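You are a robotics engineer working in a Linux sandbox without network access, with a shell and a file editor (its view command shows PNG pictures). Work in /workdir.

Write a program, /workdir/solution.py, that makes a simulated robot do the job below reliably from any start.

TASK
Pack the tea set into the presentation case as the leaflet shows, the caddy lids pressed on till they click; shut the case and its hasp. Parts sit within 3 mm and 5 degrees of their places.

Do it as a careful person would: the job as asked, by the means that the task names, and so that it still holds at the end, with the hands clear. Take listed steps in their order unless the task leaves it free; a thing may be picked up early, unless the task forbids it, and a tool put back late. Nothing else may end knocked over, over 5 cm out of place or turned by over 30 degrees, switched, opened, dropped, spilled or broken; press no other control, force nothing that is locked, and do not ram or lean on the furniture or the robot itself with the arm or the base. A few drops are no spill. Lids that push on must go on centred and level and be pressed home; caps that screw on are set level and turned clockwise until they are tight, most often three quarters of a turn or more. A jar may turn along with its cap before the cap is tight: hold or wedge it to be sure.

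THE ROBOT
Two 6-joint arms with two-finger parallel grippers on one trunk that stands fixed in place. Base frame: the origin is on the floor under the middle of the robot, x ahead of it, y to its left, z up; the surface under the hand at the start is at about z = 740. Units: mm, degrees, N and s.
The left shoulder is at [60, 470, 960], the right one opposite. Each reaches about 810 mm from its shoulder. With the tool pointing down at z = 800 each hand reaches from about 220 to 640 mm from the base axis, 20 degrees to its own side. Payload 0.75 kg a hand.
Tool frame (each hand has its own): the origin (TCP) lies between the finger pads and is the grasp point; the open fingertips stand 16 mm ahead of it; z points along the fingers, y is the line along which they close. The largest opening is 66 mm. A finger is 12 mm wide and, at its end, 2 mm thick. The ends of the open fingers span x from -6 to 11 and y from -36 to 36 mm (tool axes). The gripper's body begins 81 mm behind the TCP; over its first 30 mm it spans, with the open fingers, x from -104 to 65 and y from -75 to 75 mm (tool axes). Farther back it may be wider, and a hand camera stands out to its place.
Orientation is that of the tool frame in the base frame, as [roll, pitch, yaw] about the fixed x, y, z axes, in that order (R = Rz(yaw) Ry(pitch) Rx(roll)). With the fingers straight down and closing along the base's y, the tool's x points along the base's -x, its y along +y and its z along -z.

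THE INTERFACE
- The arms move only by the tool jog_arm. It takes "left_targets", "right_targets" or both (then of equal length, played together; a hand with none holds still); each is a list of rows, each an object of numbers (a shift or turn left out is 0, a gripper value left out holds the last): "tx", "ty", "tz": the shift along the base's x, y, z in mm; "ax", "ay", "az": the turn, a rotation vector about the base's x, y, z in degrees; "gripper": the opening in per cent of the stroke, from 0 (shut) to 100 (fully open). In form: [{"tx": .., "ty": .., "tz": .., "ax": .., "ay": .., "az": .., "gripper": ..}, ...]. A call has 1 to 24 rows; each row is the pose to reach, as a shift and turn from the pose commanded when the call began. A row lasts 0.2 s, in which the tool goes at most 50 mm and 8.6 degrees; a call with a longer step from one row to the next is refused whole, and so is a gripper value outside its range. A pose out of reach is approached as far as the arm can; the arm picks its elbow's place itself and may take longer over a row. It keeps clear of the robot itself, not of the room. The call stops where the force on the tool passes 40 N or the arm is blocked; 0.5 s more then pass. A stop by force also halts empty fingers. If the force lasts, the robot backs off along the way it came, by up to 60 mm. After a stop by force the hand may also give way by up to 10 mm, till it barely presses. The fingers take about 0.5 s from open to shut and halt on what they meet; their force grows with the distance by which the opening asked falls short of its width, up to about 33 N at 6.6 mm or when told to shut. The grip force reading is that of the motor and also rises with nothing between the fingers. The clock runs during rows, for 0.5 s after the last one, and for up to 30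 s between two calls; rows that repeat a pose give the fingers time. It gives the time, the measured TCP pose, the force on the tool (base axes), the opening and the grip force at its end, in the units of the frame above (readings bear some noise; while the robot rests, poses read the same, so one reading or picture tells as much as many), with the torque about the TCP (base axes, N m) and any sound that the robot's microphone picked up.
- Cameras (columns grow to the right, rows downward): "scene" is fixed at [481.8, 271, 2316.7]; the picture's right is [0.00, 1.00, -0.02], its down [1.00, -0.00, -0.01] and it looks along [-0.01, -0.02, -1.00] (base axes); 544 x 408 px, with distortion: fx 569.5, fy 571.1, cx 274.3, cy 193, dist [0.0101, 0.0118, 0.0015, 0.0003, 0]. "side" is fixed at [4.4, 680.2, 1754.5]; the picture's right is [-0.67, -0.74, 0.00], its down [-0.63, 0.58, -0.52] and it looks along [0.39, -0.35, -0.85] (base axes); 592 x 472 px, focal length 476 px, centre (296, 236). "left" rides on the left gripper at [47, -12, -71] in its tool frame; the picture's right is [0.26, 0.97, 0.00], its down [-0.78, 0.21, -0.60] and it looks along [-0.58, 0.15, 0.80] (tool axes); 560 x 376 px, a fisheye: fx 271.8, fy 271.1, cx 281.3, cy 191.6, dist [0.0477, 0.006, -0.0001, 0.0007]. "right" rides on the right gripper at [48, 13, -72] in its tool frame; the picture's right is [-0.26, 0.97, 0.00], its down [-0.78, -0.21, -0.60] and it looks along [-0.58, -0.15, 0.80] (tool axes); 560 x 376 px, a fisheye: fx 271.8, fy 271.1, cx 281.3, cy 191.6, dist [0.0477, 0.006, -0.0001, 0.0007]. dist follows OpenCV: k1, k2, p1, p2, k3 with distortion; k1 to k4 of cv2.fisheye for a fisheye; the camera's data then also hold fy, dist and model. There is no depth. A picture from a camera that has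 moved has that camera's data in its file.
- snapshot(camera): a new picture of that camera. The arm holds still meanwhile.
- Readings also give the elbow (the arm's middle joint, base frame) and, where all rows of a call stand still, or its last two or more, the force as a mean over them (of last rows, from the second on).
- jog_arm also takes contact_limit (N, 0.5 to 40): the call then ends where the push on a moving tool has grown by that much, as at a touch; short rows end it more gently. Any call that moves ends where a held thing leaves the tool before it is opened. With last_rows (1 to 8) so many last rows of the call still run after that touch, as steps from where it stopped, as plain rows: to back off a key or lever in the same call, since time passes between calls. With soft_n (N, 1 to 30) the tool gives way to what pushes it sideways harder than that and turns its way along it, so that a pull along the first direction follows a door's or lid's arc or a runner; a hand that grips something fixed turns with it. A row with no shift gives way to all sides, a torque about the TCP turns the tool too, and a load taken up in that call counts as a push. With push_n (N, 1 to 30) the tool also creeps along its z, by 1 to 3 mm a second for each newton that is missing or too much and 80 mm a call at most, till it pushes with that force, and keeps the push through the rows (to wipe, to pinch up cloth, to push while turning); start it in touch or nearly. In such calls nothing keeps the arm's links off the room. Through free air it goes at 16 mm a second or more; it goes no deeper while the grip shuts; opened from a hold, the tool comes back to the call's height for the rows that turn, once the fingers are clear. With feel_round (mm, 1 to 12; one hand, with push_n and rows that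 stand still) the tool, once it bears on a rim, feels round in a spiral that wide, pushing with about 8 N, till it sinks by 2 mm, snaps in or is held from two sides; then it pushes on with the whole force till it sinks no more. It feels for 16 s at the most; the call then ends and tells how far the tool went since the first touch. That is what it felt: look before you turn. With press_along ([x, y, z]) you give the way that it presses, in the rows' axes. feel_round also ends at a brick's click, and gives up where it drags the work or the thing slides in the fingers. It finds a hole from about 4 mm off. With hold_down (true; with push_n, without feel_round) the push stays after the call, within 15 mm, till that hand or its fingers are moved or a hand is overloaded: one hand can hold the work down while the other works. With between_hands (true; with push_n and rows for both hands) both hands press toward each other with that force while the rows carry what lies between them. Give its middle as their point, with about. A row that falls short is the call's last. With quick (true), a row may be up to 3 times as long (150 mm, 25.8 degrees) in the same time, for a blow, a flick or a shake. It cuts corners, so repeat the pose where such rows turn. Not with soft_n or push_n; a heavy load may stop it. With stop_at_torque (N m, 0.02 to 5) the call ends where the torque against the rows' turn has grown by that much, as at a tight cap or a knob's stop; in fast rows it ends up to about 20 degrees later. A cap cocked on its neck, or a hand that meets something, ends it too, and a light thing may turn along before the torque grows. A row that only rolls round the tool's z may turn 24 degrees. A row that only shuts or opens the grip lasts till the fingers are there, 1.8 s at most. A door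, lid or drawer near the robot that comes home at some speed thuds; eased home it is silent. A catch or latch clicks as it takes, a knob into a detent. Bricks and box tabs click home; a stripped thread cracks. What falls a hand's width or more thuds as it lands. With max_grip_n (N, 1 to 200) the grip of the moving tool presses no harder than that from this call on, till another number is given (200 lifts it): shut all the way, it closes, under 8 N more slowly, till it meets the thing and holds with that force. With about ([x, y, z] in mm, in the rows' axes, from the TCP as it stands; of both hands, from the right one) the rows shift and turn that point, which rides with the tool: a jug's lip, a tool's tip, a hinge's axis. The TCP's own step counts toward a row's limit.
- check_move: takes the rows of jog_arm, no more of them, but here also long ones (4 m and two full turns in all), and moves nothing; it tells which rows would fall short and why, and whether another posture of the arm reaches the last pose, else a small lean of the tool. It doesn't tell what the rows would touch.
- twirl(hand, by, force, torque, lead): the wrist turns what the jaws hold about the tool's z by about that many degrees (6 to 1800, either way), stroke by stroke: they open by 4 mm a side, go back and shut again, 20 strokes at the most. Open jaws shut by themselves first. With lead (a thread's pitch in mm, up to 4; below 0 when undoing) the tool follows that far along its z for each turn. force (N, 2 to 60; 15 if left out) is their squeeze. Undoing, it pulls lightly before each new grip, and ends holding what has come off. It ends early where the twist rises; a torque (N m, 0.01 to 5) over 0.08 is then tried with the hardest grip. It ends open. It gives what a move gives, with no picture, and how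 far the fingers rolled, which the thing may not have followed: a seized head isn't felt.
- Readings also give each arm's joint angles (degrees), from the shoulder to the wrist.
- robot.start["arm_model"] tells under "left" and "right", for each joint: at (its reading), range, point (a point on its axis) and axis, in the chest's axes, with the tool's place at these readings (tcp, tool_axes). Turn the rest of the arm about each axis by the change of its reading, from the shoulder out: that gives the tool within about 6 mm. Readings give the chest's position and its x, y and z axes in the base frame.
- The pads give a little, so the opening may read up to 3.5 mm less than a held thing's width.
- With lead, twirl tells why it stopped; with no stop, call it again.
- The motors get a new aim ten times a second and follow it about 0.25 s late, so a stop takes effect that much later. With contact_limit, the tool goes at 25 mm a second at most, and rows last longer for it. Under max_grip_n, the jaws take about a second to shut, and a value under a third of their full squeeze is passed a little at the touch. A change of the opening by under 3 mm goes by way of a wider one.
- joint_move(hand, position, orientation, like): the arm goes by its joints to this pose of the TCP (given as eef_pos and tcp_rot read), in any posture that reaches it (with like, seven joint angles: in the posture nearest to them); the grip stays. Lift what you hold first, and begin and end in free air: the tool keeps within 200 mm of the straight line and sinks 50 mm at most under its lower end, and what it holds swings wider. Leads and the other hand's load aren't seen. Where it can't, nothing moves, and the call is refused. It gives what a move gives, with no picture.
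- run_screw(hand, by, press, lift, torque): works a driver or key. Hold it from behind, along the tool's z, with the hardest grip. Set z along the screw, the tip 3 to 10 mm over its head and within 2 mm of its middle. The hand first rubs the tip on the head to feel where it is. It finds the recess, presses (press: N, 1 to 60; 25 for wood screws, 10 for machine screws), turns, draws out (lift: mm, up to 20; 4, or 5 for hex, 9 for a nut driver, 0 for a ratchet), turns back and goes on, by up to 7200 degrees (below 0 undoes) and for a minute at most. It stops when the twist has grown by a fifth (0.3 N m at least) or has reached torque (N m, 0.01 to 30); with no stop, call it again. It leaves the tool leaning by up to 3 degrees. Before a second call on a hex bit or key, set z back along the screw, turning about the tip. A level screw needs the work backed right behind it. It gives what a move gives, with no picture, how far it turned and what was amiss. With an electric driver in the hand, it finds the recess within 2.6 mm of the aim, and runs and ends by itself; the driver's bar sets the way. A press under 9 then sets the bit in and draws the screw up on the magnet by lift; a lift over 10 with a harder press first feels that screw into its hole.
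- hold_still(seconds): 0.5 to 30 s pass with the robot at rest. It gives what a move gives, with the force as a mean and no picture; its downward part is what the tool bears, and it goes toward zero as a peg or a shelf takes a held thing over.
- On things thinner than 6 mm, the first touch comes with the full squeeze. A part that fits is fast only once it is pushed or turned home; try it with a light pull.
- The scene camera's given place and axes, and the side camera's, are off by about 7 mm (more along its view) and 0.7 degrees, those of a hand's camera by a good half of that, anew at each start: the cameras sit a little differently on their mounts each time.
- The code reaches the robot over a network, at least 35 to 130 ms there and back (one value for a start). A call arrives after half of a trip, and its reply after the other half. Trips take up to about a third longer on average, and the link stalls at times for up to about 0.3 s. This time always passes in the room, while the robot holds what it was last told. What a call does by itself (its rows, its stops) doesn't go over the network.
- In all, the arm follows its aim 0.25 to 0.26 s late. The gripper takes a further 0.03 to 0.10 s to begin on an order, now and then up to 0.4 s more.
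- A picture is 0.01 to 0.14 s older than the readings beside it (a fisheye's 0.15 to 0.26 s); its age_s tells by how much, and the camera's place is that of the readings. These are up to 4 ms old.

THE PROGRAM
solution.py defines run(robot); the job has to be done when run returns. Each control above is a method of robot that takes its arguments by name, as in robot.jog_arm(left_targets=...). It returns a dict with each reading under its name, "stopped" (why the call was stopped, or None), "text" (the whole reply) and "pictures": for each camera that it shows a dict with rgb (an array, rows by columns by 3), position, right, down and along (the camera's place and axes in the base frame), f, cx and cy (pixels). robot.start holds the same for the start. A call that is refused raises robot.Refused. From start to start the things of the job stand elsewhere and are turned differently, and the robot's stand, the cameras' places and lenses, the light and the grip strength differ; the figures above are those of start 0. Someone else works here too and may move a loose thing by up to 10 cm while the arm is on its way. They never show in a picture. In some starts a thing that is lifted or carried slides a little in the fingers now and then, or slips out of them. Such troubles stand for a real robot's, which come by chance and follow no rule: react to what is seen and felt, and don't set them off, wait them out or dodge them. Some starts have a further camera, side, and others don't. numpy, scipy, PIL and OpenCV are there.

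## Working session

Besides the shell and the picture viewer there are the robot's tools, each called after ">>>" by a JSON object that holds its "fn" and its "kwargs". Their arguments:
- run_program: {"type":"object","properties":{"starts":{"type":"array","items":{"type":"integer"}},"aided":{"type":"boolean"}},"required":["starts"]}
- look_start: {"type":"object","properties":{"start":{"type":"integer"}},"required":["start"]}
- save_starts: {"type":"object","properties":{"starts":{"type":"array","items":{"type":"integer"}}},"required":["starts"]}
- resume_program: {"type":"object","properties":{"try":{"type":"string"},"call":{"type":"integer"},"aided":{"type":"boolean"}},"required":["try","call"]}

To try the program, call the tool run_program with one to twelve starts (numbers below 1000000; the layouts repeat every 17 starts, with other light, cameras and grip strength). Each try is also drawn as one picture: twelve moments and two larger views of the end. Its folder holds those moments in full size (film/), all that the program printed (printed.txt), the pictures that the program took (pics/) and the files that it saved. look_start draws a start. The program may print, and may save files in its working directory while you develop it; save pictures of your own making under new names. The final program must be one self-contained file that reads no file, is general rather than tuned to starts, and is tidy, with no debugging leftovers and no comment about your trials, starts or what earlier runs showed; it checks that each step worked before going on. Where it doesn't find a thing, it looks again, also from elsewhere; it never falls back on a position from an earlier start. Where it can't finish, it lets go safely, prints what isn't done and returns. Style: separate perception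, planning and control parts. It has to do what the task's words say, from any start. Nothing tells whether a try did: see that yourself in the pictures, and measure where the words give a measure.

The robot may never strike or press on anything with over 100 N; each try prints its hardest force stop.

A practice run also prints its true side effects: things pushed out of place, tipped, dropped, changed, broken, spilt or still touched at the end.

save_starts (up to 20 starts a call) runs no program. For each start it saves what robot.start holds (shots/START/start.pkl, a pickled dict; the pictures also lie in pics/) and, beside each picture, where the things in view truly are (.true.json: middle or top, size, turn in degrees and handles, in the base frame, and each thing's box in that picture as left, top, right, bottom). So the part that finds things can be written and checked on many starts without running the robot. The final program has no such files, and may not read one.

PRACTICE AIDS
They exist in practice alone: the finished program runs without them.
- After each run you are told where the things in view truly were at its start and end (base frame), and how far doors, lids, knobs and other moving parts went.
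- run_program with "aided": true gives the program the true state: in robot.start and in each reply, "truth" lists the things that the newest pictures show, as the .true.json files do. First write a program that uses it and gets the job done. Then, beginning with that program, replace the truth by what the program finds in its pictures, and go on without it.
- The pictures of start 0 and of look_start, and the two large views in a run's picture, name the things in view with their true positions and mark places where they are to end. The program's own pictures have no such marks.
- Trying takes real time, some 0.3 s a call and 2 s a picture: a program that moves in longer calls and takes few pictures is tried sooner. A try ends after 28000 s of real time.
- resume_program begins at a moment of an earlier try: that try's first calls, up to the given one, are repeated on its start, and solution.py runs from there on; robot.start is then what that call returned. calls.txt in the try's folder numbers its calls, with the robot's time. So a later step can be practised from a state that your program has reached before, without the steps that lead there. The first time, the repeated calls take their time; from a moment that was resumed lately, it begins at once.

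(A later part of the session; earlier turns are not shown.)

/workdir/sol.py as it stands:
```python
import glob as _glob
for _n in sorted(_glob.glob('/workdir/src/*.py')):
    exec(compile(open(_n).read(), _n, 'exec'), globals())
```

```bash
cd /workdir && cat src/i_world.py src/j_eyes.py src/j_track.py
```

```text
# ======================================================================
# Perception: what stands where
# ======================================================================

class Solid:
    """An obstacle: a distance function in the frame T, and points that enclose it."""

    def __init__(self, T, distance, points):
        self.to_own, self.distance = inverse(T), distance
        points = apply(T, points)
        self.low, self.high = points.min(0), points.max(0)


def block(low, high, T=np.eye(4)):
    low, high = vec(*low), vec(*high)
    return Solid(T, lambda points: box_distance(points, low, high), box_points(low, high))


def leaning_board(corners):
    """The leaflet as an obstacle: it stands on the near side of its outline and leans back."""
    along = np.roll(corners, -1, 0) - corners
    normals = unit(np.cross(along, UP))
    normals *= np.sign(np.sum(normals * (corners - corners.mean(0)), 1))[:, None]
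    normals[:, 2] = 0.3 * np.maximum(-normals[:, 0], 0.0)
    offsets = np.sum(normals * corners, 1) + 10.0
    return Solid(pose(), lambda points: np.max(points @ normals.T - offsets, -1),
                 np.vstack([corners - 20.0, corners + vec(20, 20, 320)]))


class World:
    """The case, the boards, the leaflet and the parts, as far as they have been seen."""

    def __init__(self, calibration):
        self.calibration = calibration
        self.board_names, self.leaflet, self.parts, self.unknown = [], None, [], []
        self.lid_angle = LID_OPEN
        self.middle = None

    @property
    def case(self):
        return self.calibration.landmark('case')

    @property
    def lid(self):
        return self.case @ lid_pose(self.lid_angle)

    @property
    def boards(self):
        return [self.calibration.landmark(name) for name in self.board_names]

    def landmarks(self):
        return {name: self.calibration.landmark(name) for name in ['case'] + self.board_names}

    def behind_case(self, eye, points, margin=0.0):
        """Whether the lid, or for points beside it the case's lower half, stands in the line of sight."""
        return crosses_box(self.lid, LID_BOX, eye, points, margin) | (
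            crosses_box(self.case, CASE_BOX, eye, points, margin) & ~self.over_case(points, 1.0))

    def landmark_outline(self, name, eye):
        """The edges of a landmark, in its own frame, that the case leaves in sight."""
        edges = (case_outline if name == 'case' else board_outline)(eye)
        T = self.calibration.landmark(name)
        return edges[~self.behind_case(apply(T, eye), apply(T, edges.point), 2.5)]

    def survey_from_above(self, view):
        """Finds the case, the boards and the leaflet afresh in an overhead view."""
        case, boards = spot_case(view, self.lid_angle), spot_boards(view)
        if case is None or len(boards) < 2:
            return False
        self.board_names, before = ['left board', 'right board'], self.case if self.board_names else case
        for name, T in zip(['case'] + self.board_names, [case] + boards):
            self.calibration.set_landmark(name, T)
        self.follow_case(before)
        self.leaflet = spot_leaflet(view) if self.leaflet is None or not self.parts else self.leaflet
        self.middle = (boards[0][:3, 3] + boards[1][:3, 3]) / 2
        return True

    def in_work_area(self, points):
        offset = points - self.middle
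        inside = (offset[..., 0] > -213) & (offset[..., 0] < 400) & (offset[..., 1] > -595) & (offset[..., 1] < 575)
        if self.leaflet is not None:
            inside &= leaning_board(self.leaflet).distance(points) > 0
        return inside

    def over_case(self, points, margin=0.0):
        return np.all(np.abs(apply(inverse(self.case), points)[..., :2]) < CASE_HALF + margin, -1)

    def ground(self, points):
        """The height of what lies under the points: the table, a board or the case's insert."""
        height = np.full(np.shape(points)[:-1], TABLE_Z)
        for T in self.boards:
            height[np.all(np.abs(apply(inverse(T), points)[..., :2]) < BOARD_HALF, -1)] += BOARD_THICK
        return np.where(self.over_case(points), TABLE_Z + INSERT_TOP, height)

    def dropped(self, shape, T):
        """The pose at which the shape, lowered straight, meets the ground."""
        points = apply(T, shape.body)
        return shifted(T, UP * np.max(self.ground(points) - points[:, 2]))

    def follow_case(self, before):
        """Packed parts go along with the case, whose pose was as given."""
        for part in self.parts:
            if part.place:
                part.T = self.case @ inverse(before) @ part.T

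    def packed(self, place):
        return next((part for part in self.parts if part.place is place), None)

    def beneath(self, place):
        """The packed parts on which the one at this place stands."""
        return [self.packed(place.base)] + self.beneath(place.base) if place and place.base else []

    def target_at(self, place):
        """The target at a place; where the part stands on another, it goes halfway toward that one's middle."""
        T = self.case @ place.T
        if place.base:
            off = apply(self.packed(place.base).T, UP * place.base.shape.height) - T[:3, 3]
            T = shifted(T, off * vec(1, 1, 0) * (1.0 if place.shape in (RED_LID, GREEN_LID) else 0.5))
        return Target(T, place)

    def judge(self, part):
        """Keeps a part as packed only if it sits at its place."""
        T, goal = part.T, self.case @ part.place.T
        off = part.middle - apply(goal, part.shape.middle)
        turned = 0.0 if part.shape.round else abs(wrap(2 * (heading(T[:3, 0]) - heading(goal[:3, 0])))) / 2
        say('   judged', off, 'tilt %.1f turned %.1f' % (part.tilt, turned))  #DEV
        if norm(off[:2]) > 2.6 or off[2] > 3.0 or max(part.tilt, turned) > 4.5:
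            part.place = None
        else:
            part.T = pose([*(part.middle[:2]), goal[2, 3]], turn_z(heading(T[:3, 0])))

    def missing(self):
        """The shape of each part of the set that has not been found."""
        return [shape for shape, count in TEA_SET.items()
                for _ in range(count - sum(part.shape is shape for part in self.parts))]

    def case_hulls(self):
        return [apply(self.case, box_points(*CASE_BOX, 6)), apply(self.lid, box_points(*LID_BOX, 6))]

    def covers(self):
        """Convex things that may hide the landmarks."""
        return [hull for part in self.parts for hull in part.hulls()]

    def case_solids(self, T=None):
        """The case's lower half and its lid, as it stands or at the pose T."""
        T = self.case if T is None else T
        return [Solid(T, case_distance, box_points(*CASE_BOX)),
                Solid(T @ lid_pose(self.lid_angle), lid_distance, np.vstack([box_points(*LID_BOX), box_points(*HASP_BOX)]))]

    def part_solids(self, but=()):
        return [Solid(part.T, part.shape.distance, np.vstack(part.shape.hulls)) for part in self.parts if part not in but] + [
            block(spot - vec(28, 28, 7), spot + vec(28, 28, 52)) for spot in self.unknown]

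    def grounds(self):
        """What parts stand on: the table, the boards and the case's lower half."""
        return [block((self.middle[0] - 225, -1500, 0), (1500, 1500, TABLE_Z)), self.case_solids()[0]] + [
            Solid(T, board_distance, box_points(vec(*-BOARD_HALF, 0), vec(*BOARD_HALF, BOARD_THICK))) for T in self.boards]

    def furniture(self):
        """The robot's stand, the wall shelf and the linen at the table's right end, and the leaflet."""
        x, y = self.middle[:2]
        solids = [block((-300, -700, 0), (200, 700, 885)), block((x - 305, -1500, 1240), (1500, y - 690, 2000)),
                  block((x - 200, -1500, 0), (1500, y - 600, TABLE_Z + 35))]
        return solids + ([] if self.leaflet is None else [leaning_board(self.leaflet)])

    def obstacles(self, but=()):
        return self.furniture() + self.case_solids()[1:] + self.part_solids(but)

    def solids(self, but=()):
        return self.grounds() + self.obstacles(but)

    def hidden_at(self, view, point, but=()):
        """The pixels in which something may hide a part at the point."""
        mask = np.zeros_like(view.hidden)
        case, lid = self.case_hulls()
        if not self.over_case(point, 10.0):
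            ahead = point + np.linspace(0, 1, 40)[:, None] * (view.eye - point)
            for solid, hull in zip(self.case_solids(), (case, lid)):
                if solid.distance(apply(solid.to_own, ahead)).min() < 30.0 and self.behind(view, point, solid):
                    paint_hull(mask, view, hull)
        sight = unit(point - view.eye)
        for part in self.parts:
            offset = part.middle - point
            if part not in but and offset @ sight < -5.0 and norm(np.cross(offset, sight)) < 100.0:
                for hull in part.hulls():
                    paint_hull(mask, view, hull)
        return grown(mask, 2) | view.hidden

    @staticmethod
    def behind(view, point, solid):
        """Whether the way from the point to the camera leads toward the solid."""
        here, nearer = solid.distance(apply(solid.to_own, [point, point + 20.0 * unit(view.eye - point)]))
        return nearer < here + 3.0


class Eyes:
    """Takes pictures, and places their cameras by the edges of the case and the boards."""

    def __init__(self, robot, world):
        self.robot, self.world, self.calibration = robot, world, world.calibration
        pictures = robot.start['pictures']
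        self.gains = {camera: white_balance(pictures[camera]) for camera in ('scene',) + SIDES}
        self.blank = {side: self._seat(side, pictures[side], robot.start[side + '_finger_gap']) for side in SIDES}

    def _seat(self, side, picture, gap):
        """Finds the camera's place on the hand; gives a view that knows how far each pixel is from being hidden."""
        calibration = self.calibration
        view = View(picture, calibration.mount(side))
        calibration.seat_camera(side, camera_seat(view, gap))
        calibration.observe(view, lambda x: calibration.mount(side, x),
                            [(lambda eye: finger_outline(gap), lambda x: small_poses(0 * x[..., :6]), view.hidden)], (2, 2))
        free = np.pad(1 - (view.hidden | finger_mask(view, pose(), FULL_GAP)), 1)
        view.inset = cv2.distanceTransform(free, cv2.DIST_L2, 3)[1:-1, 1:-1]
        return view

    def _place(self, name):
        return lambda x: self.calibration.landmark(name, x)

    def _shapes(self, names, hidden):
        return [(lambda eye, name=name: self.world.landmark_outline(name, eye), self._place(name), hidden)
                for name in names]

    def _covered(self, view, margin):
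        covered = np.zeros_like(view.hidden)
        for points in self.world.covers():
            paint_hull(covered, view, points)
        return grown(covered, margin) | view.hidden

    def overhead(self, picture=None):
        picture = picture or self.robot.snapshot(camera='scene')['pictures']['scene']
        return View(picture, self.calibration.mount('scene'), self.gains['scene'])

    def find_landmarks(self):
        """Finds the case and the boards afresh from above; gives the view."""
        view = self.overhead()
        if not self.world.survey_from_above(view):
            raise Trouble('the case or a board is not in sight')
        case = self.world.case
        self.calibration.observe(view, lambda x: self.calibration.mount('scene', x),
                                 self._shapes(self.world.landmarks(), self._covered(view, 1)), (4, 3, 2, 2))
        self.world.follow_case(case)
        return view

    def look(self, arm):
        """A view from the arm's camera; it also tells how the part in the hand sits there."""
        calibration, side = self.calibration, arm.side
        picture = self.robot.snapshot(camera=side)['pictures'][side]
        arm.angles = arm.linkage.solve(camera_pose(picture) @ inverse(calibration.base[side]))[0]
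        view = View(picture, arm.pose @ calibration.mount(side), self.gains[side])
        view.side, view.angles = side, arm.angles
        view.hidden |= finger_mask(view, arm.pose, arm.gap)
        gilded = np.zeros_like(view.hidden)
        paint_hull(gilded, view, self.world.case_hulls()[0])
        view.labels[(gilded > 0) & (view.labels == BOARD)] = GREY
        if arm.load:
            seen = see_in_hand(view, arm.pose, arm.load.shape, arm.hold)
            arm.load.merit = seen.merit
            arm.carry(arm.load, inverse(arm.pose) @ seen.T)
        case = self.world.case
        self.locate(view)
        if view.astray:
            for name in view.astray:
                calibration.loosen(name, (6.0, 6.0, 2.0))
            self.locate(view)
        self.world.follow_case(case)
        arm.carry(arm.load, arm.hold)
        return view

    def locate(self, view):
        """Places a hand's view by the landmarks and learns from it, unless they are not where they should be.

        Afterwards view.astray names the landmarks that were not, and view.anchor is the case's pose.
        """
        calibration, world = self.calibration, self.world

        def camera(x):
            return calibration.tool(view.side, view.angles, x) @ calibration.mount(view.side, x)

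        view.place(camera(calibration.x))
        covered = self._covered(view, 4)
        names, doubt = [], 0.0
        for name, T in world.landmarks().items():
            points = apply(T, world.landmark_outline(name, apply(inverse(T), view.eye)).point)
            points = points[sample(covered, view.project(points), 1, cv2.INTER_NEAREST) == 0]
            if len(points) >= 6:
                names.append(name)
                doubt = max(doubt, calibration.doubt(view, camera, self._place(name), points[::4]))
        guesses = [None] if names else []
        if doubt > 12.0:
            guesses = [calibration.explain_turn(camera, view.T[:3, :3] @ rotvec)
                       for rotvec in rough_turns(view, world)] + guesses
        reaches = [reach for reach in (20, 14, 10, 7) if reach < 3 * doubt] + [5, 3, 2, 2]
        view.astray, view.support, before = [], {}, calibration.state()
        for guess in guesses:
            view.support = dict(zip(names, calibration.observe(view, camera, self._shapes(names, covered), reaches, guess)))
            view.astray = [name for name, (agreeing, visible) in view.support.items() if agreeing < 0.5 * visible - 8]
            if not view.astray:
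                break
            calibration.restore(before)
            view.place(camera(calibration.x))
        view.anchor = world.case

    def relocate(self, view):
        """Places an earlier view anew, by what has been learnt since."""
        before = self.calibration.state()
        self.calibration.forget_slack(view.side, 0.0)
        self.locate(view)
        self.calibration.restore(before)
        view.place(self.world.case @ inverse(view.anchor) @ view.T)


# ======================================================================
# Perception: a known part in one close view
# ======================================================================

def disc(reach, step):
    """Level shifts up to the reach."""
    axis = np.arange(-(reach // step), reach // step + 1) * step
    shifts = np.stack(np.meshgrid(axis, axis, [0.0]), -1).reshape(-1, 3)
    return shifts[np.linalg.norm(shifts, axis=1) <= reach]


class Sunk:
    """A shape as it shows when it stands so deep in something."""

    def __init__(self, shape, depth):
        self.shape, self.depth, self.middle, self.core = shape, depth, shape.middle, self

    def outline(self, eye):
        edges = self.shape.outline(eye)
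        return edges[edges.point[:, 2] > self.depth]


def see_again(world, view, part, reach=14.0):
    """The part as the view shows it, within reach of where it was and resting as it did."""
    shape, shifts = part.shape, disc(reach, 1.5)
    sights = [(view, world.hidden_at(view, part.middle, [part]))]
    turns = [0.0] if shape is not SCOOP and abs(part.T[2, 2]) > 0.9 else [0.0, -9.0, 9.0]
    prior = spread(8, 8, 0.7, 0.02, 0.02, 10) if abs(part.T[2, 2]) > 0.9999 else LYING_TILTED
    starts = []
    for angle in turns:
        T = turned_about(part.T, part.middle, turn_z(angle))
        starts.append((shifted(T, shifts[contrast(shape.core, T, sights, shifts).argmax()]), prior))
    return best_rest(shape, starts, sights)


def see_packed(world, view, part, place):
    """The part as the view shows it at its place, or caught on the way there."""
    sights = [(view, world.hidden_at(view, apply(part.T, UP * part.shape.height), [part] + world.beneath(place)))]
    shifts, best = disc(6.0, 1.5), Part(part.shape, part.T)
    for lift in np.linspace(0.0, place.entry, 2 + int(place.entry / 9.0)):
        shape, T = Sunk(part.shape, place.entry + 1.0 - lift), shifted(part.T, UP * lift)
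        T = shifted(T, shifts[contrast(shape, T, sights, shifts).argmax()] * (lift > 0))
        seen = best_rest(shape, [(T, spread(4, 4, 3, 5, 5, 6))], sights)
        if seen.merit > best.merit + 0.04:
            best = Part(part.shape, seen.T, seen.merit)
    return best


def see_in_hand(view, tool, shape, hold):
    """The part as the view shows it between the fingers; hold is the pose that it should have in the tool's frame."""
    T, sights = tool @ hold, [(view, view.hidden)]
    pad = apply(T, UP * shape.grip[0])
    at_pad = np.kron(np.eye(2), tool[:3, :3].T)
    at_pad[:3, 3:] = tool[:3, :3].T @ np.radians(np.cross(np.eye(3), pad - T[:3, 3])).T
    prior = at_pad.T @ spread(2, 0.6, 2, 2, 5, 3) @ at_pad
    fit = refine(shape.outline, sights, T, prior, (6, 4, 3, 2))
    best = Part(shape, fit.T if fit.support > 0.4 else T, fit.support)
    shifts = disc(9.0, 1.5)[:, [0, 2, 1]] @ tool[:3, :3].T
    for angle in sorted(range(-84, 85, 12), key=abs):
        if best.merit > SURE:
            break
        start = turned_about(T, pad, turn(angle * tool[:3, 1]))
        start = shifted(start, shifts[contrast(shape, start, sights, shifts).argmax()])
        other = refine(shape.outline, sights, start, prior, (9, 6, 4, 3, 2))
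        if other.support > max(best.merit, fit.support + 0.12, 0.5):
            best = Part(shape, other.T, other.support)
    return best
```

```bash
cd /workdir && cat src/k_plan.py src/l_grasp.py src/l_places.py
```

```text
# ======================================================================
# Planning: room for the arm, routes and viewpoints
# ======================================================================

FULL_GAP = 66.0
FAR = 40.0


class Trouble(Exception):
    """A step did not work out."""


class Lost(Trouble):
    """A part is no longer where it was thought to be."""

    def __init__(self, part, how):
        super().__init__('the %s %s' % (part.shape.name, how))
        self.part = part


def between(a, b, shift_step, turn_step):
    """Poses on the straight way from a to b, without a."""
    d = difference(b, a)
    count = max(1, math.ceil(max(norm(d[:3]) / shift_step, norm(d[3:]) / turn_step)))
    return [moved(a, d * i / count) for i in range(1, count + 1)]


def room_of(points, radii, solids):
    """For each row of balls, the least distance to the solids, up to FAR."""
    room = np.full(points.shape[:-1], FAR)
    radii = np.broadcast_to(radii, room.shape)
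    reach = FAR + radii.max()
    low, high = points.min(1) - reach, points.max(1) + reach
    for solid in solids:
        near = np.flatnonzero(np.all((low < solid.high) & (high > solid.low), 1))
        if len(near):
            room[near] = np.minimum(room[near], solid.distance(apply(solid.to_own, points[near])) - radii[near])
    return room.min(1)


def arm_room(linkage, poses, balls, solids):
    """The room that the arm, and the balls that ride with its tool, have at each pose; far below 0 out of reach."""
    poses = np.reshape(poses, (-1, 4, 4))
    angles, spare = linkage.solve(poses)
    room = np.full(len(poses), -1000.0)
    within = spare > 0
    if within.any():
        elbow, wrist = linkage.frames(angles[within])[:2]
        links = elbow[:, None] + np.linspace(0, 0.85, 6)[:, None] * (wrist - elbow)[:, None]
        hand = balls[:, :3] @ np.swapaxes(poses[within, :3, :3], 1, 2) + poses[within, None, :3, 3]
        room[within] = np.minimum(room_of(links, 45.0, solids), room_of(hand, balls[:, 3], solids))
    return room


def swing(linkage, a, b):
    """Poses from a to b, without a, as the joints turn evenly."""
    begin, end = linkage.solve(np.array([a, b]))[0]
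    count = max(1, math.ceil(max(norm(a[:3, 3] - b[:3, 3]) / 25.0, np.abs(end - begin).max() / 6.0)))
    return list(linkage.tool(np.linspace(begin, end, count + 1)[1:]))


def raised(linkage, T, level, pull):
    """The pose lifted to the level and drawn toward the shoulder, by more where it would be out of reach."""
    inward = -bearing(linkage.azimuth(T[:3, 3]))
    for more in range(0, 200, 15):
        via = shifted(T, UP * max(level - T[2, 3], 0.0) + inward * (pull + more))
        if linkage.solve(via)[1] > 0.5:
            return via
    return T


def plan_route(linkage, start, goal, balls, solids, margin=12.0):
    """The lowest way between two poses that keeps the margin, or as much of it as its ends allow; or None."""
    end_room = arm_room(linkage, [start, goal], balls, solids)
    if end_room[1] < -100:
        return None
    end_room[0] = max(end_room[0], -100)
    lowest = min(start[2, 3], goal[2, 3])
    options = [(lift, pulls) for lift in (0, 20, 45, 70, 100, 140, 190, 250, 310)
               for pulls in ((0, 0), (70, 70), (0, 110), (110, 0), (160, 160))]
    for lift, pulls in sorted(options, key=lambda option: option[0] + 0.6 * sum(option[1])):
        first, second = (raised(linkage, T, lowest + lift, pull) if lift or pull else T
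                         for T, pull in zip((start, goal), pulls))
        legs = [between(start, first, 15.0, 6.0), swing(linkage, first, second), between(second, goal, 15.0, 6.0)]
        poses = np.array([T for leg in legs for T in leg])
        from_ends = np.array([np.linalg.norm(poses[:, :3, 3] - T[:3, 3], axis=1) for T in (start, goal)])
        needed = np.minimum(margin, np.min(end_room[:, None] + 0.15 * from_ends, 0) - 1.0)
        room = arm_room(linkage, poses, balls, solids)
        if end_room[0] <= -100:
            room[from_ends[0] < 20.0] = FAR
        if np.all(room > np.maximum(needed, -50.0)):
            return [first] * (2 if first is not start else 0) + legs[1] + [second, goal] * (second is not goal)
    return None


def sight_quality(world, blank, cameras, points):
    """How well each camera pose shows each point (0 to 1); blank is a view that tells which pixels are hidden."""
    eyes = cameras[:, :3, 3]
    offsets = points - eyes[:, None]
    distance = np.linalg.norm(offsets, axis=-1)
    free = sample(blank.inset, blank.lens.project(offsets @ cameras[:, :3, :3]), 0.0)
    quality = np.clip(free * distance / blank.lens.f[0] / 35.0, 0, 1) * np.clip(330.0 / distance, 0, 1) ** 2
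    quality *= np.clip((-offsets[..., 2] / distance - 0.5) / 0.2, 0, 1)
    return quality * ~world.behind_case(eyes, points)


def viewpoints(linkage):
    """Poses of the tool from which its camera looks down at the table."""
    poses = [pose(linkage.shoulder * vec(1, 1, 0) + distance * bearing(azimuth) + height * UP,
                  tool_axes(azimuth, lean, roll))
             for distance, lean in ((240, -8), (310, 0), (380, 0), (450, 0), (520, 5), (590, 15))
             for azimuth in range(-75, 76, 10) for height in (930.0, 1000.0) for roll in (0, -55, 55)]
    return np.array([T for T in poses if T[0, 3] > 220])


def close_viewpoints(linkage, spot):
    """Poses of the tool from which its camera has a close view of the spot."""
    return np.array([pose(spot, tool_axes(linkage.azimuth(spot) + skew, lean)) @ pose(vec(25.0, 0.0, -110.0))
                     for skew in range(-120, 121, 30) for lean in (0, 20, 40, 55)])

# ======================================================================
# Planning: grasps, and the legs by which a part gets to its place
# ======================================================================

HOVER, OPEN_PLAY, RELEASE_PLAY = 62.0, 14.0, 7.0


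def opening(shape, play):
    return min(shape.width + play, FULL_GAP)


def ring_grasps(shape, leans):
    """The tool's poses in the part's frame, by lean and by azimuth; the fingers close across the part's axis."""
    height, depth = shape.grip
    pad = pose(-vec(PAD_X, 0.0, depth))
    return np.array([[pose([x, 0.0, height], tool_axes(azimuth, lean)) @ pad for x, azimuth in shape.holds] for lean in leans])


def lean_of(poses):
    return np.degrees(np.arccos(np.clip(-poses[..., 2, 2], -1, 1)))


def backed_off(poses, distance):
    """The poses drawn back along their axes; those that lean much are righted on the way, to keep the wrist bent."""
    righting = np.maximum(lean_of(poses) - 42.0, 0.0)[..., None] * min(distance / HOVER, 1.0)
    turns = small_poses(np.concatenate([0 * poses[..., :3, 2], unit(np.cross(UP, poses[..., :3, 2])) * righting], -1))
    righted = turns @ poses
    righted[..., :3, 3] = poses[..., :3, 3] - distance * righted[..., :3, 2]
    return righted


def facing(shape, T, linkage):
    """The same pose, but a round part is turned about its axis to face the way it leans, or away from the shoulder."""
    if not shape.round:
        return T
    way = -UP if 0.98 > abs(T[2, 2]) else bearing(linkage.azimuth(T[:3, 3]))
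    return T @ pose(R=turn_z(heading(way @ T[:3, :3])))


def pose_risks(linkage, poses, gap, ground, others, dip):
    """How risky each pose is for taking or leaving a part, coming along the tool's axis; inf where it will not do.

    The fingers may reach so far (dip) into the ground.
    """
    shape, poses = poses.shape[:-2], poses.reshape(-1, 4, 4)
    angles, spare = linkage.solve(poses)
    lean = lean_of(poses)
    keep = np.flatnonzero((spare > 1.0) & (lean < 63.0))
    balls = hand_balls(gap)
    tips = balls[:, 2] > 10.0
    depth, room = np.zeros(len(poses)), np.full(len(poses), FAR)
    depth[keep] = np.minimum(arm_room(linkage, poses[keep], balls[tips], ground), 0.0)
    keep = keep[depth[keep] > -dip]
    for distance, solids, where in ((dip, ground, ~tips), (0.0, others, slice(None)), (18.0, others, slice(None)),
                                    (40.0, others, slice(None)), (HOVER, ground + others, slice(None))):
        if len(keep):
            clear = arm_room(linkage, backed_off(poses[keep], distance), balls[where], solids)
            room[keep] = np.minimum(room[keep], clear + 8.0 * (solids is ground))
            keep = keep[clear > (0.0 if solids is ground else 1.5)]
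    merits = (np.minimum(room, 12.0) + 1.5 * depth - 0.12 * lean - 0.002 * lean ** 2 + 0.25 * np.minimum(spare, 22.0)
              - 0.012 * np.abs(angles[:, 5]))
    risks = np.full(len(poses), np.inf)
    risks[keep] = np.exp(-merits[keep] / 6.0)
    return risks.reshape(shape)


class Target:
    """Where a part is to be set down: on the ground, or at its place in the case."""

    def __init__(self, T, place=None):
        self.T, self.place = T, place
        self.entry = place.entry if place else 0.0

    def poses(self, shape, linkage):
        """The target's pose, in each of the turns about the upright that will do."""
        turns = [0.0, 180.0] if shape is SCOOP else [0.0]
        if shape.round and self.T[2, 2] > 0.5:
            turns = np.arange(0, 360, 15.0) + linkage.azimuth(self.T[:3, 3]) - heading(self.T[:3, 0])
        return np.array([turned_about(self.T, self.T[:3, 3], turn_z(angle)) for angle in turns])


class Leg:
    """One carry: the arm, its grasp, and where the part is set down."""

    def __init__(self, risk, arm, grasp, target):
        self.risk, self.arm, self.grasp, self.target = risk, arm, grasp, target


def safest(legs):
    return min((leg for leg in legs if leg), key=lambda leg: leg.risk, default=None)


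class LegPlanner:
    """Finds carries for one part among the others."""

    def __init__(self, rig, part):
        self.rig, self.world, self.part, self.shape = rig, rig.world, part, part.shape
        self.ground = rig.world.grounds()
        self.others = {arm: rig.world.obstacles([part]) + [rig.parked_hand(rig.other(arm))] for arm in rig.arms}
        self.leans = np.arange(-100, 101, 10) if part.tilt > 35 else np.r_[-55:-44:5, -40:41:10, 45:56:5]
        self.grasps = ring_grasps(self.shape, self.leans)
        self.known = {}

    def pick_risks(self, arm, T):
        key = arm, T.tobytes()
            poses = facing(self.shape, T, arm.linkage) @ self.grasps
            self.known[key] = pose_risks(arm.linkage, poses, opening(self.shape, OPEN_PLAY), self.ground, self.others[arm], 1.0)

    def place_risks(self, arm, target, grasps):
        """Risks and poses of the tool, for each of the target's turns and each grasp."""
        poses = target.poses(self.shape, arm.linkage)[:, None] @ grasps
        others = [solid for solid in self.others[arm] if solid.distance(apply(solid.to_own, target.T[:3, 3])) > 1.0]
        return pose_risks(arm.linkage, poses, opening(self.shape, RELEASE_PLAY), self.ground, others, 5.0), poses

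    def arrival_risks(self, arm, target):
        """For each grasp, the risk of the best way to set the part down."""
        key = arm, target
            alike = self.shape.round and target.T[2, 2] > 0.999
            grasps = self.grasps[:, :1] if alike else self.grasps
            risks = self.place_risks(arm, target, grasps.reshape(-1, 4, 4))[0].min(0).reshape(grasps.shape[:2])
            self.known[key] = risks * (2.0 if target.place else 1.0)

    def leg(self, T, target):
        """The best single carry from the pose T to the target, or None."""
        legs = []
        for arm in self.rig.arms:
            if max(arm.linkage.distance(T[:3, 3]), arm.linkage.distance(target.T[:3, 3])) < 775.0:
                risks = self.pick_risks(arm, T)
                if np.isfinite(risks).any():
                    risks = risks + self.arrival_risks(arm, target) + 0.002 * np.abs(self.leans)[:, None] * (T[2, 2] > 0.8)
                if np.isfinite(risks).any():
                    grasp = facing(self.shape, T, arm.linkage) @ self.grasps[np.unravel_index(risks.argmin(), risks.shape)]
                    legs.append(Leg(risks.min() + 0.04 * self.rig.is_parked(arm), arm, inverse(T) @ grasp, target))
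        return safest(legs)

    def free_spots(self, cost, count, keep_out=None):
        """Level spots with room around them, the cheapest first and some way apart."""
        world, radius = self.world, self.shape.span
        points = world.middle + np.stack(np.meshgrid(np.arange(-176, 260, 8.0), np.arange(-520, 520, 12.0), [0.0]), -1).reshape(-1, 3)
        points[:, 2] = world.ground(points)
        ring = Edges.circle(np.zeros(3), radius + 4.0, ANY_CHANGE, 8).point
        around = points[:, None] + ring
        level = np.all(world.ground(around) == points[:, 2:], 1) & world.in_work_area(around).all(1)
        points = points[level & ~world.over_case(points)]
        column = points[:, None] + UP * vec(6, 20, 40, 70)[:, None]
        room = room_of(column, radius, world.obstacles([self.part]) + world.case_solids())
        costs = cost(points) - 2.0 * np.minimum(room, 30.0)
        costs[room < 8.0] = np.inf
        if keep_out is not None:
            costs[keep_out(points, radius)] = np.inf
        spots = []
        while len(spots) < count and np.isfinite(costs.min()):
            spots.append(points[costs.argmin()])
            costs[np.linalg.norm(points - spots[-1], axis=1) < 55.0] = np.inf
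        return spots

    def rests(self, spot, tilt, azimuth):
        """Targets on the ground at the spot, with the part tilted by so much, in the turns that differ."""
        turns = [0.0] if self.shape.round and tilt < 45 else np.arange(0, 180 if self.shape is SCOOP else 360, 45.0)
        for yaw in turns:
            T = pose(spot, turn_z(azimuth + yaw) @ turn([0.0, tilt, 0.0]))
            if tilt > 45:
                T = shifted(T, (spot - apply(T, self.shape.middle)) * vec(1, 1, 0))
            yield Target(self.world.dropped(self.shape, T))

    def by_way_of(self, relay, target):
        """The first of two legs, with the risk of both."""
        second = self.leg(relay.T, target)
        first = second and self.leg(self.part.T, relay)
        return first and Leg(first.risk + second.risk + 0.25, first.arm, first.grasp, relay)

    def nearest_linkage(self, T):
        return min((arm.linkage for arm in self.rig.arms), key=lambda linkage: linkage.distance(T[:3, 3]))

    def plan(self, target):
        """The first leg of the best way to the target: straight there, or by way of a free spot."""
        best = self.leg(self.part.T, target)
        ends = [self.nearest_linkage(T).shoulder for T in (self.part.T, target.T)]

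        def stretch(points):
            return np.max([np.abs(np.linalg.norm((points - end)[:, :2], axis=1) - 400.0) for end in ends], 0)

        if not best or best.risk > 0.9:
            for number, spot in enumerate(self.free_spots(stretch, 6)):
                best = safest([best] + [self.by_way_of(relay, target) for relay in self.rests(spot, 0.0, 0.0)])
                if best and best.risk < 1.0 + number:
                    break
        return best or self.fetch()

    def way_down(self, arm):
        """A free spot on which the arm can set down the part as it holds it."""
        here, grasp = self.part.T[:3, 3], inverse(arm.hold)[None]
        spots = self.free_spots(lambda points: np.linalg.norm(points - here, axis=1), 8)
        for tilt in (0.0, 18.0, 63.0, 90.0):
            for spot in spots:
                for rest in self.rests(spot, tilt, arm.linkage.azimuth(spot)):
                    if self.place_risks(arm, rest, grasp)[0].min() < 3.0:
                        return rest
        raise Trouble('no spot is found to set down the %s' % self.shape.name)

    def fetch(self, keep_out=None):
        """A leg that takes the part to where its arm works best: upright if that can be, else lying handily."""
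        T, linkage = self.part.T, self.nearest_linkage(self.part.T)
        spots = self.free_spots(lambda points: np.abs(np.linalg.norm((points - linkage.shoulder)[:, :2], axis=1) - 420.0)
                                + 0.2 * np.linalg.norm(points - T[:3, 3], axis=1), 5, keep_out)
        tipped = [18.0] + [tilt for tilt in self.shape.tilts if tilt % 180] if self.part.tilt > 35 else []
        for tilt in [0.0] + tipped:
            best = None
            for spot in spots:
                righted = next(self.rests(spot, 18.0, 0.0))
                best = safest([best] + [self.by_way_of(rest, righted) if tilt > 45 else self.leg(T, rest)
                                        for rest in self.rests(spot, tilt, linkage.azimuth(spot))])
                if best and best.risk < 0.5:
                    break
            if best:
                return best
        raise Trouble('no way is found to take the %s' % self.shape.name)

# ======================================================================
# Planning: the places of the parts, in the leaflet's order
# ======================================================================

class Place:
    """Where a part belongs: over a well, its foot at a height, having passed a rim at another (case's frame)."""

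    def __init__(self, name, shape, well, foot, rim, base=None):
        self.name, self.shape, self.base = name, shape, base
        self.T = pose([*WELLS[well][:2], foot] if well else [0.0, np.mean(SCOOP_SLOT), foot])
        self.entry = rim - foot


def in_well(name, shape):
    return Place(name, shape, name, INSERT_TOP - WELLS[name][3], INSERT_TOP)


def on_top(name, shape, base, entry):
    rim = base.T[2, 3] + base.shape.height
    return Place(name, shape, base.name, rim - entry, rim, base)


def leaflet_places():
    teapot, pitcher = in_well('teapot', TEAPOT), in_well('pitcher', PITCHER)
    infuser = on_top('infuser', INFUSER, teapot, 31.0)
    pot_lid = Place('teapot lid', POT_LID, 'teapot', infuser.T[2, 3] + INFUSER.height - 7.0,
                    infuser.T[2, 3] + INFUSER.height, infuser)
    caddies = [in_well('red caddy', RED_CADDY), in_well('green caddy', GREEN_CADDY)]
    saucers = [in_well('saucer %d' % number, SAUCER) for number in (1, 2, 3, 4)]
    return ([teapot, pitcher, infuser, on_top('sieve', SIEVE, pitcher, 8.0), pot_lid] + caddies
            + [on_top(shape.name, shape, caddy, 12.5) for shape, caddy in zip((RED_LID, GREEN_LID), caddies)] + saucers
            + [on_top('cup' + saucer.name[-2:], CUP, saucer, 9.0) for saucer in saucers]
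            + [Place('scoop', SCOOP, None, INSERT_TOP - SCOOP_SLOT_DEPTH, INSERT_TOP)])


PLACES = leaflet_places()
```

```bash
cd /workdir && cat exp/mock.py exp/rec.py exp/wrap.py exp/nv.py; ls exp; ls runs
```

```text
"planning-level dry run: perfect arms, perception stubbed"
import sys,types
from mk import *
import sol
G=vars(sol)
class Mock:
    class Refused(Exception): pass
    def __init__(s,rig,start):
        s.rig=rig; s.start=start; s.n=0; s.t=0; s.snaps=0
        s.T={a.side:a.linkage.tool(a.angles) for a in rig.arms}; s.gap={a.side:66. for a in rig.arms}; s.last=s.reply()
        for a in rig.arms: a.drive.command=s.T[a.side]; a.robot=s; a.drive.x[:]=0; a.drive.learn=lambda *a:None; a.drive.restart=lambda *a:None
        rig.robot=rig.eyes.robot=s
    def note(s,*a,**k): pass
    def reply(s):
        o=dict(stopped=None,text='',time_s=s.t)
        for k,T in s.T.items(): o.update({k+'_eef_pos':T[:3,3].copy(),k+'_tcp_rot':Rotation.from_matrix(T[:3,:3]).as_euler('xyz',degrees=True),k+'_finger_gap':s.gap[k],k+'_force':[0,0,0],k+'_finger_force':0.})
        s.last=o; return o
    def jog_arm(s,**k):
        s.n+=1
        for side in SIDES:
            rows=k.get(side+'_targets')
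            if rows:
                assert len(rows)<=24; s.t+=.2*len(rows)+.5; r=rows[-1]; s.T[side]=moved(s.T[side],np.array([r.get(x,0) for x in ROW_KEYS]))
                if 'gripper' in r:
                    s.gap0=s.gap[side]; s.gap[side]=r['gripper']*.66
                    if r['gripper']==0 and 'max_grip_n' in k:
                        arm=s.rig.arms[side=='right']; p=min(s.rig.world.parts,key=lambda p:norm(p.middle-arm.pose[:3,3]))
                        s.gap[side]=p.shape.width-1 if k['max_grip_n']<100 else s.gap0-14
        o=s.reply()
        if 'push_n' in k: o['text']='click'
        return o
    def hold_still(s,**k): return s.reply()
    def snapshot(s,camera):
        s.n+=1; s.snaps+=1; p=dict(s.start['pictures'][camera])
        if camera!='scene':
            C=s.T[camera]@s.rig.calibration.base[camera]; p.update(position=C[:3,3],right=C[:3,0],down=C[:3,1],along=C[:3,2])
        return dict(s.reply(),pictures={camera:p})
DEEP='deep' in sys.argv
def stub(name,f):
    orig=G[name]
    def g(*a,**k):
        if DEEP: orig(*a,**k)
        return f(*a,**k)
    G[name]=g
stub('see_again',lambda w,v,p,*a,**k:Part(p.shape,w.dropped(p.shape,pose(p.T[:3,3],turn_onto(p.T[:3,2],UP)@p.T[:3,:3])) if 1<p.tilt<22 and getattr(p,'touched',0) else p.T,.9))
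stub('see_packed',lambda w,v,p,*a,**k:Part(p.shape,p.T,.9))
def _ih(v,tool,shape,hold): return Part(shape,tool@hold,.9)
stub('see_in_hand',_ih)
_carry=Arm.carry
def carry(s,p,h):
    if p: p.touched=1
    _carry(s,p,h)
Arm.carry=carry
def locate(s,v): v.support={}; v.astray=[]; v.anchor=s.world.case
Eyes.locate=locate
VERB='v' in sys.argv
G['say']=lambda *a:print(*a) if VERB or not str(a[0]).startswith('  ') else None
G['dev_view']=G['checkpoint']=lambda *a,**k:None
def mock_rig(i):
    rig,D=rig_of(i); return rig,Mock(rig,next(calls_of(RUNS[i]))[2])

def bearings(s):
    for a in s.arms: s.park(a)
Rig.get_bearings=bearings
def mock_job(i):
    rig,m=mock_rig(i); rig.world.unknown=[]; job=Job.__new__(Job); job.rig=rig; job.world=rig.world; job.handler=Handler(rig); return job,m
if __name__=='__main__':
    for i in [int(a) for a in sys.argv[1:] if a.isdigit()]:
        job,m=mock_job(i); t0=time.process_time(); print('=====',i,job.world.case[:2,3],job.world.middle[:2])
        if 'haul' in sys.argv: G['PLACES']=[]
        try: job.work()
        except Trouble as e: print('FAILED',e)
        print('calls',m.n,'cpu %.0f'%(time.process_time()-t0),flush=True)

# ---------------- development wrapper (not part of the final program)
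import pickle as _pickle
np.set_printoptions(suppress=True, precision=1, linewidth=200)
_LOGF = open('log.txt', 'w')
def say(*a):
    print(*a, file=_LOGF, flush=True)
class Recorder:
    def __init__(s, robot):
        s._r = robot; s.start = robot.start; s.Refused = robot.Refused; s.n = 0; s.last = robot.start
        s._f = open('calls.pkl', 'wb'); s._put('start', {}, robot.start)
    def _put(s, name, kw, o):
        o = dict(o)
        if o.get('pictures'):
            o['pictures'] = {c: dict(p, rgb=cv2.imencode('.png', np.asarray(p['rgb'])[..., :3], [cv2.IMWRITE_PNG_COMPRESSION, 1])[1].tobytes()) for c, p in o['pictures'].items()}
        _pickle.dump((name, kw, o), s._f); s._f.flush()
    def __getattr__(s, name):
        f = getattr(s._r, name)
        def call(**kw):
            o = f(**kw); s.n += 1; s._put(name, kw, o); s.last = o if 'time_s' in o else s.last
            extra = {k: v for k, v in o.items() if not k.startswith(('left_', 'right_', 'chest')) and k not in ('text', 'pictures', 'truth', 'time_s', 'stops so far') and 'allow a turn' not in k and not k.startswith('stopped in') and v}
            if extra: say('   call', s.n, name, extra)
            return o
        return call
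    def note(s, kind, **k):
        _pickle.dump(('note', dict(k, kind=kind, n=s.n), {}), s._f); s._f.flush()

class _Saver(_pickle.Pickler):
    def persistent_id(s, o):
        if isinstance(o, Recorder): return ('robot',)
        if isinstance(o, type) and globals().get(o.__name__) is o and o.__module__ == Recorder.__module__: return ('g', o.__name__)
        if isinstance(o, (Turned, Scoop)): return ('s', o.name)
        if isinstance(o, Place): return ('p', o.name)
class _Loader(_pickle.Unpickler):
    def persistent_load(s, k):
        if k[0] == 'robot': return s.robot
        if k[0] == 'g': return globals()[k[1]]
        return next(x for x in (TEA_SET if k[0] == 's' else PLACES) if x.name == k[1])
_DEV = {}
def checkpoint(job, label=''):
    robot = _DEV['robot']; n = robot.n + _DEV.get('base', 0)
    say('== checkpoint', n, label, 't', robot.last['time_s'], 'cpu %.0f' % time.process_time())
    import gzip
    for v in job.rig.eyes.blank.values(): v.image = v.raw = v.labels = None; v.inset = np.round(v.inset)
    with gzip.open('ck%d.pkl' % n, 'wb', 1) as f: _Saver(f, 4).dump(job)
def load_checkpoint(path, robot):
    import gzip
    L = _Loader(gzip.open(path, 'rb')); L.robot = robot
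    return L.load()
def dev_begin(robot):
    "gives the recorder and the resumed job, if any"
    import os, re
    robot = _DEV['robot'] = Recorder(robot); job = None
    if robot.start['time_s'] > 0:
        run, n = open('/workdir/resume.txt').read().split()
        _DEV['base'] = int(n); job = load_checkpoint('/workdir/runs/%s/ck%s.pkl' % (run, n), robot)
    return robot, job
def dev_view(kind, view, seen, was):
    robot = _DEV['robot']; d = difference(seen.T, was.T)
    say('   %s #%d %s merit %.2f d %s tilt %.1f' % (kind, robot.n, seen.shape.name, seen.merit, d, seen.tilt), {k[0]: '%d/%d' % tuple(v) for k, v in view.support.items()}, view.astray or '')
    robot.note('view', what=kind, shape=seen.shape.name, T=seen.T, was=was.T, cam=view.T, merit=seen.merit, hidden=np.packbits(view.hidden))
"views of a run's notes: nv.py run n1 n2 ... [full] [half=..]"
from mk import *
from mont import mont
S={s.name:s for s in TEA_SET}
def notes(run):
    pic=None; out=[]; start=None
    for name,kw,o in calls_of(run,False):
        if name=='start': start=o
        if name=='snapshot': pic=(kw['camera'],o['pictures'][kw['camera']]); tr=o.get('truth')
        if name=='note' and kw['kind']=='view': out.append(dict(kw,pic=pic[1],side=pic[0],truth=tr))
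    G={}
    for side in SIDES:
        p=start['pictures'].get(side) if start.get('pictures') else None
        G[side]=white_balance(dict(p,rgb=cv2.imdecode(np.frombuffer(p['rgb'],np.uint8),1))) if p and start['time_s']==0 else np.ones(3)
    for n in out: n['gains']=n.get('gains',G[n['side']])
    return out
def view_of(n):
    p=dict(n['pic'],rgb=cv2.imdecode(np.frombuffer(n['pic']['rgb'],np.uint8),1)); v=View(p,n['cam'],n['gains']); v.hidden=np.unpackbits(n['hidden']).reshape(376,560); return v
def agree(shape,T,v,half=45,n=300,label='',reach=3):
    p=apply(T,shape.middle); e=shape.outline(apply(inverse(T),v.eye)).placed(T); m=v.match(e,reach,v.hidden); P=e.point[m.visible]; miss=m.misses(v,P)
    im=crop(v,p,half,n,(),None); _,pr=gaze(None or vars(sys.modules['sol']),v,p,half,n)
    for u,f,d in zip(pr(P),m.found,miss): cv2.circle(im,(int(u[0]*4),int(u[1]*4)),5,(0,0,255) if not f else (0,255,0) if abs(d)<.9 else (255,100,0) if d>0 else (0,220,255),-1,cv2.LINE_AA,2)
    cv2.putText(im,label,(2,12),0,.45,(255,255,255)); return im
if __name__=='__main__':
    N={n['n']:n for n in notes(sys.argv[1])}; ims=[]; full='full' in sys.argv
    for a in sys.argv[2:]:
        if not a.isdigit(): continue
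        n=N[int(a)]; v=view_of(n); sh=S[n['shape']]; lab='%s %s %.2f'%(a,n['what'],n['merit'])
        if full:
            im=draw(v,[(apply(n['T'],sh.outline(apply(inverse(n['T']),v.eye)).point),(0,0,255))],1.0); cv2.putText(im,lab,(2,12),0,.45,(255,255,255)); ims.append(im)
        else: ims.append(agree(sh,n['T'],v,max(45,sh.span+8),label=lab))
    mont(ims,'v/a.png',3 if full else 5,1)
bias.py
cal0.py
cal1.py
cal_004_start10.pkl
cal_004_start13.pkl
cal_004_start14.pkl
cal_004_start3.pkl
cal_004_start4.pkl
cal_004_start9.pkl
cal_005_start0.pkl
cal_005_start16.pkl
cal_005_start4.pkl
cal_005_start5.pkl
cal_005_start7.pkl
cal_005_start8.pkl
casefit0.py
col0.py
col1.py
col2.py
col3.py
dbg.py
e1.py
e2.py
e3.py
e4.py
e5.py
e6.py
e7.py
e8.py
e9.py
fing0.py
fing1.py
fp.py
ih.py
joint0.py
joint1.py
joint2.py
joint3.py
joint4.py
kin0.py
lag.py
lag2.py
lag3.py
lag4.py
lp.py
mk.py
mock.py
mount0.py
nv.py
parts0.pkl
parts1.pkl
parts10.pkl
parts11.pkl
parts12.pkl
parts13.pkl
parts14.pkl
parts15.pkl
parts16.pkl
parts2.pkl
parts3.pkl
parts4.pkl
parts5.pkl
parts6.pkl
parts7.pkl
parts8.pkl
parts9.pkl
prof0.py
rec.py
replay.py
sc0.py
simple.py
sv0.pkl
sv1.pkl
sv10.pkl
sv11.pkl
sv12.pkl
sv13.pkl
sv14.pkl
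sv15.pkl
sv16.pkl
sv2.pkl
sv3.pkl
sv4.pkl
sv5.pkl
sv6.pkl
sv7.pkl
sv8.pkl
sv9.pkl
t.py
tp0.py
tri.py
tri2.py
v1.py
v2.py
v3.py
wrap.py
002_start3
003_start0
004_start10
004_start13
004_start14
004_start3
004_start4
004_start9
005_start0
005_start16
005_start4
005_start5
005_start7
005_start8
006_start12
006_start5
007_start13
007_start14
008_start14
008_start3
009_start3
010_start10
011_start0
011_start16
012_start1
012_start2
012_start3
012_start4
012_start5
012_start6
012_start7
012_start8
013_start10
013_start11
013_start12
013_start13
013_start14
013_start15
013_start9
014_start13
014_start9
015_start13
015_start9
016_start13
016_start9
```

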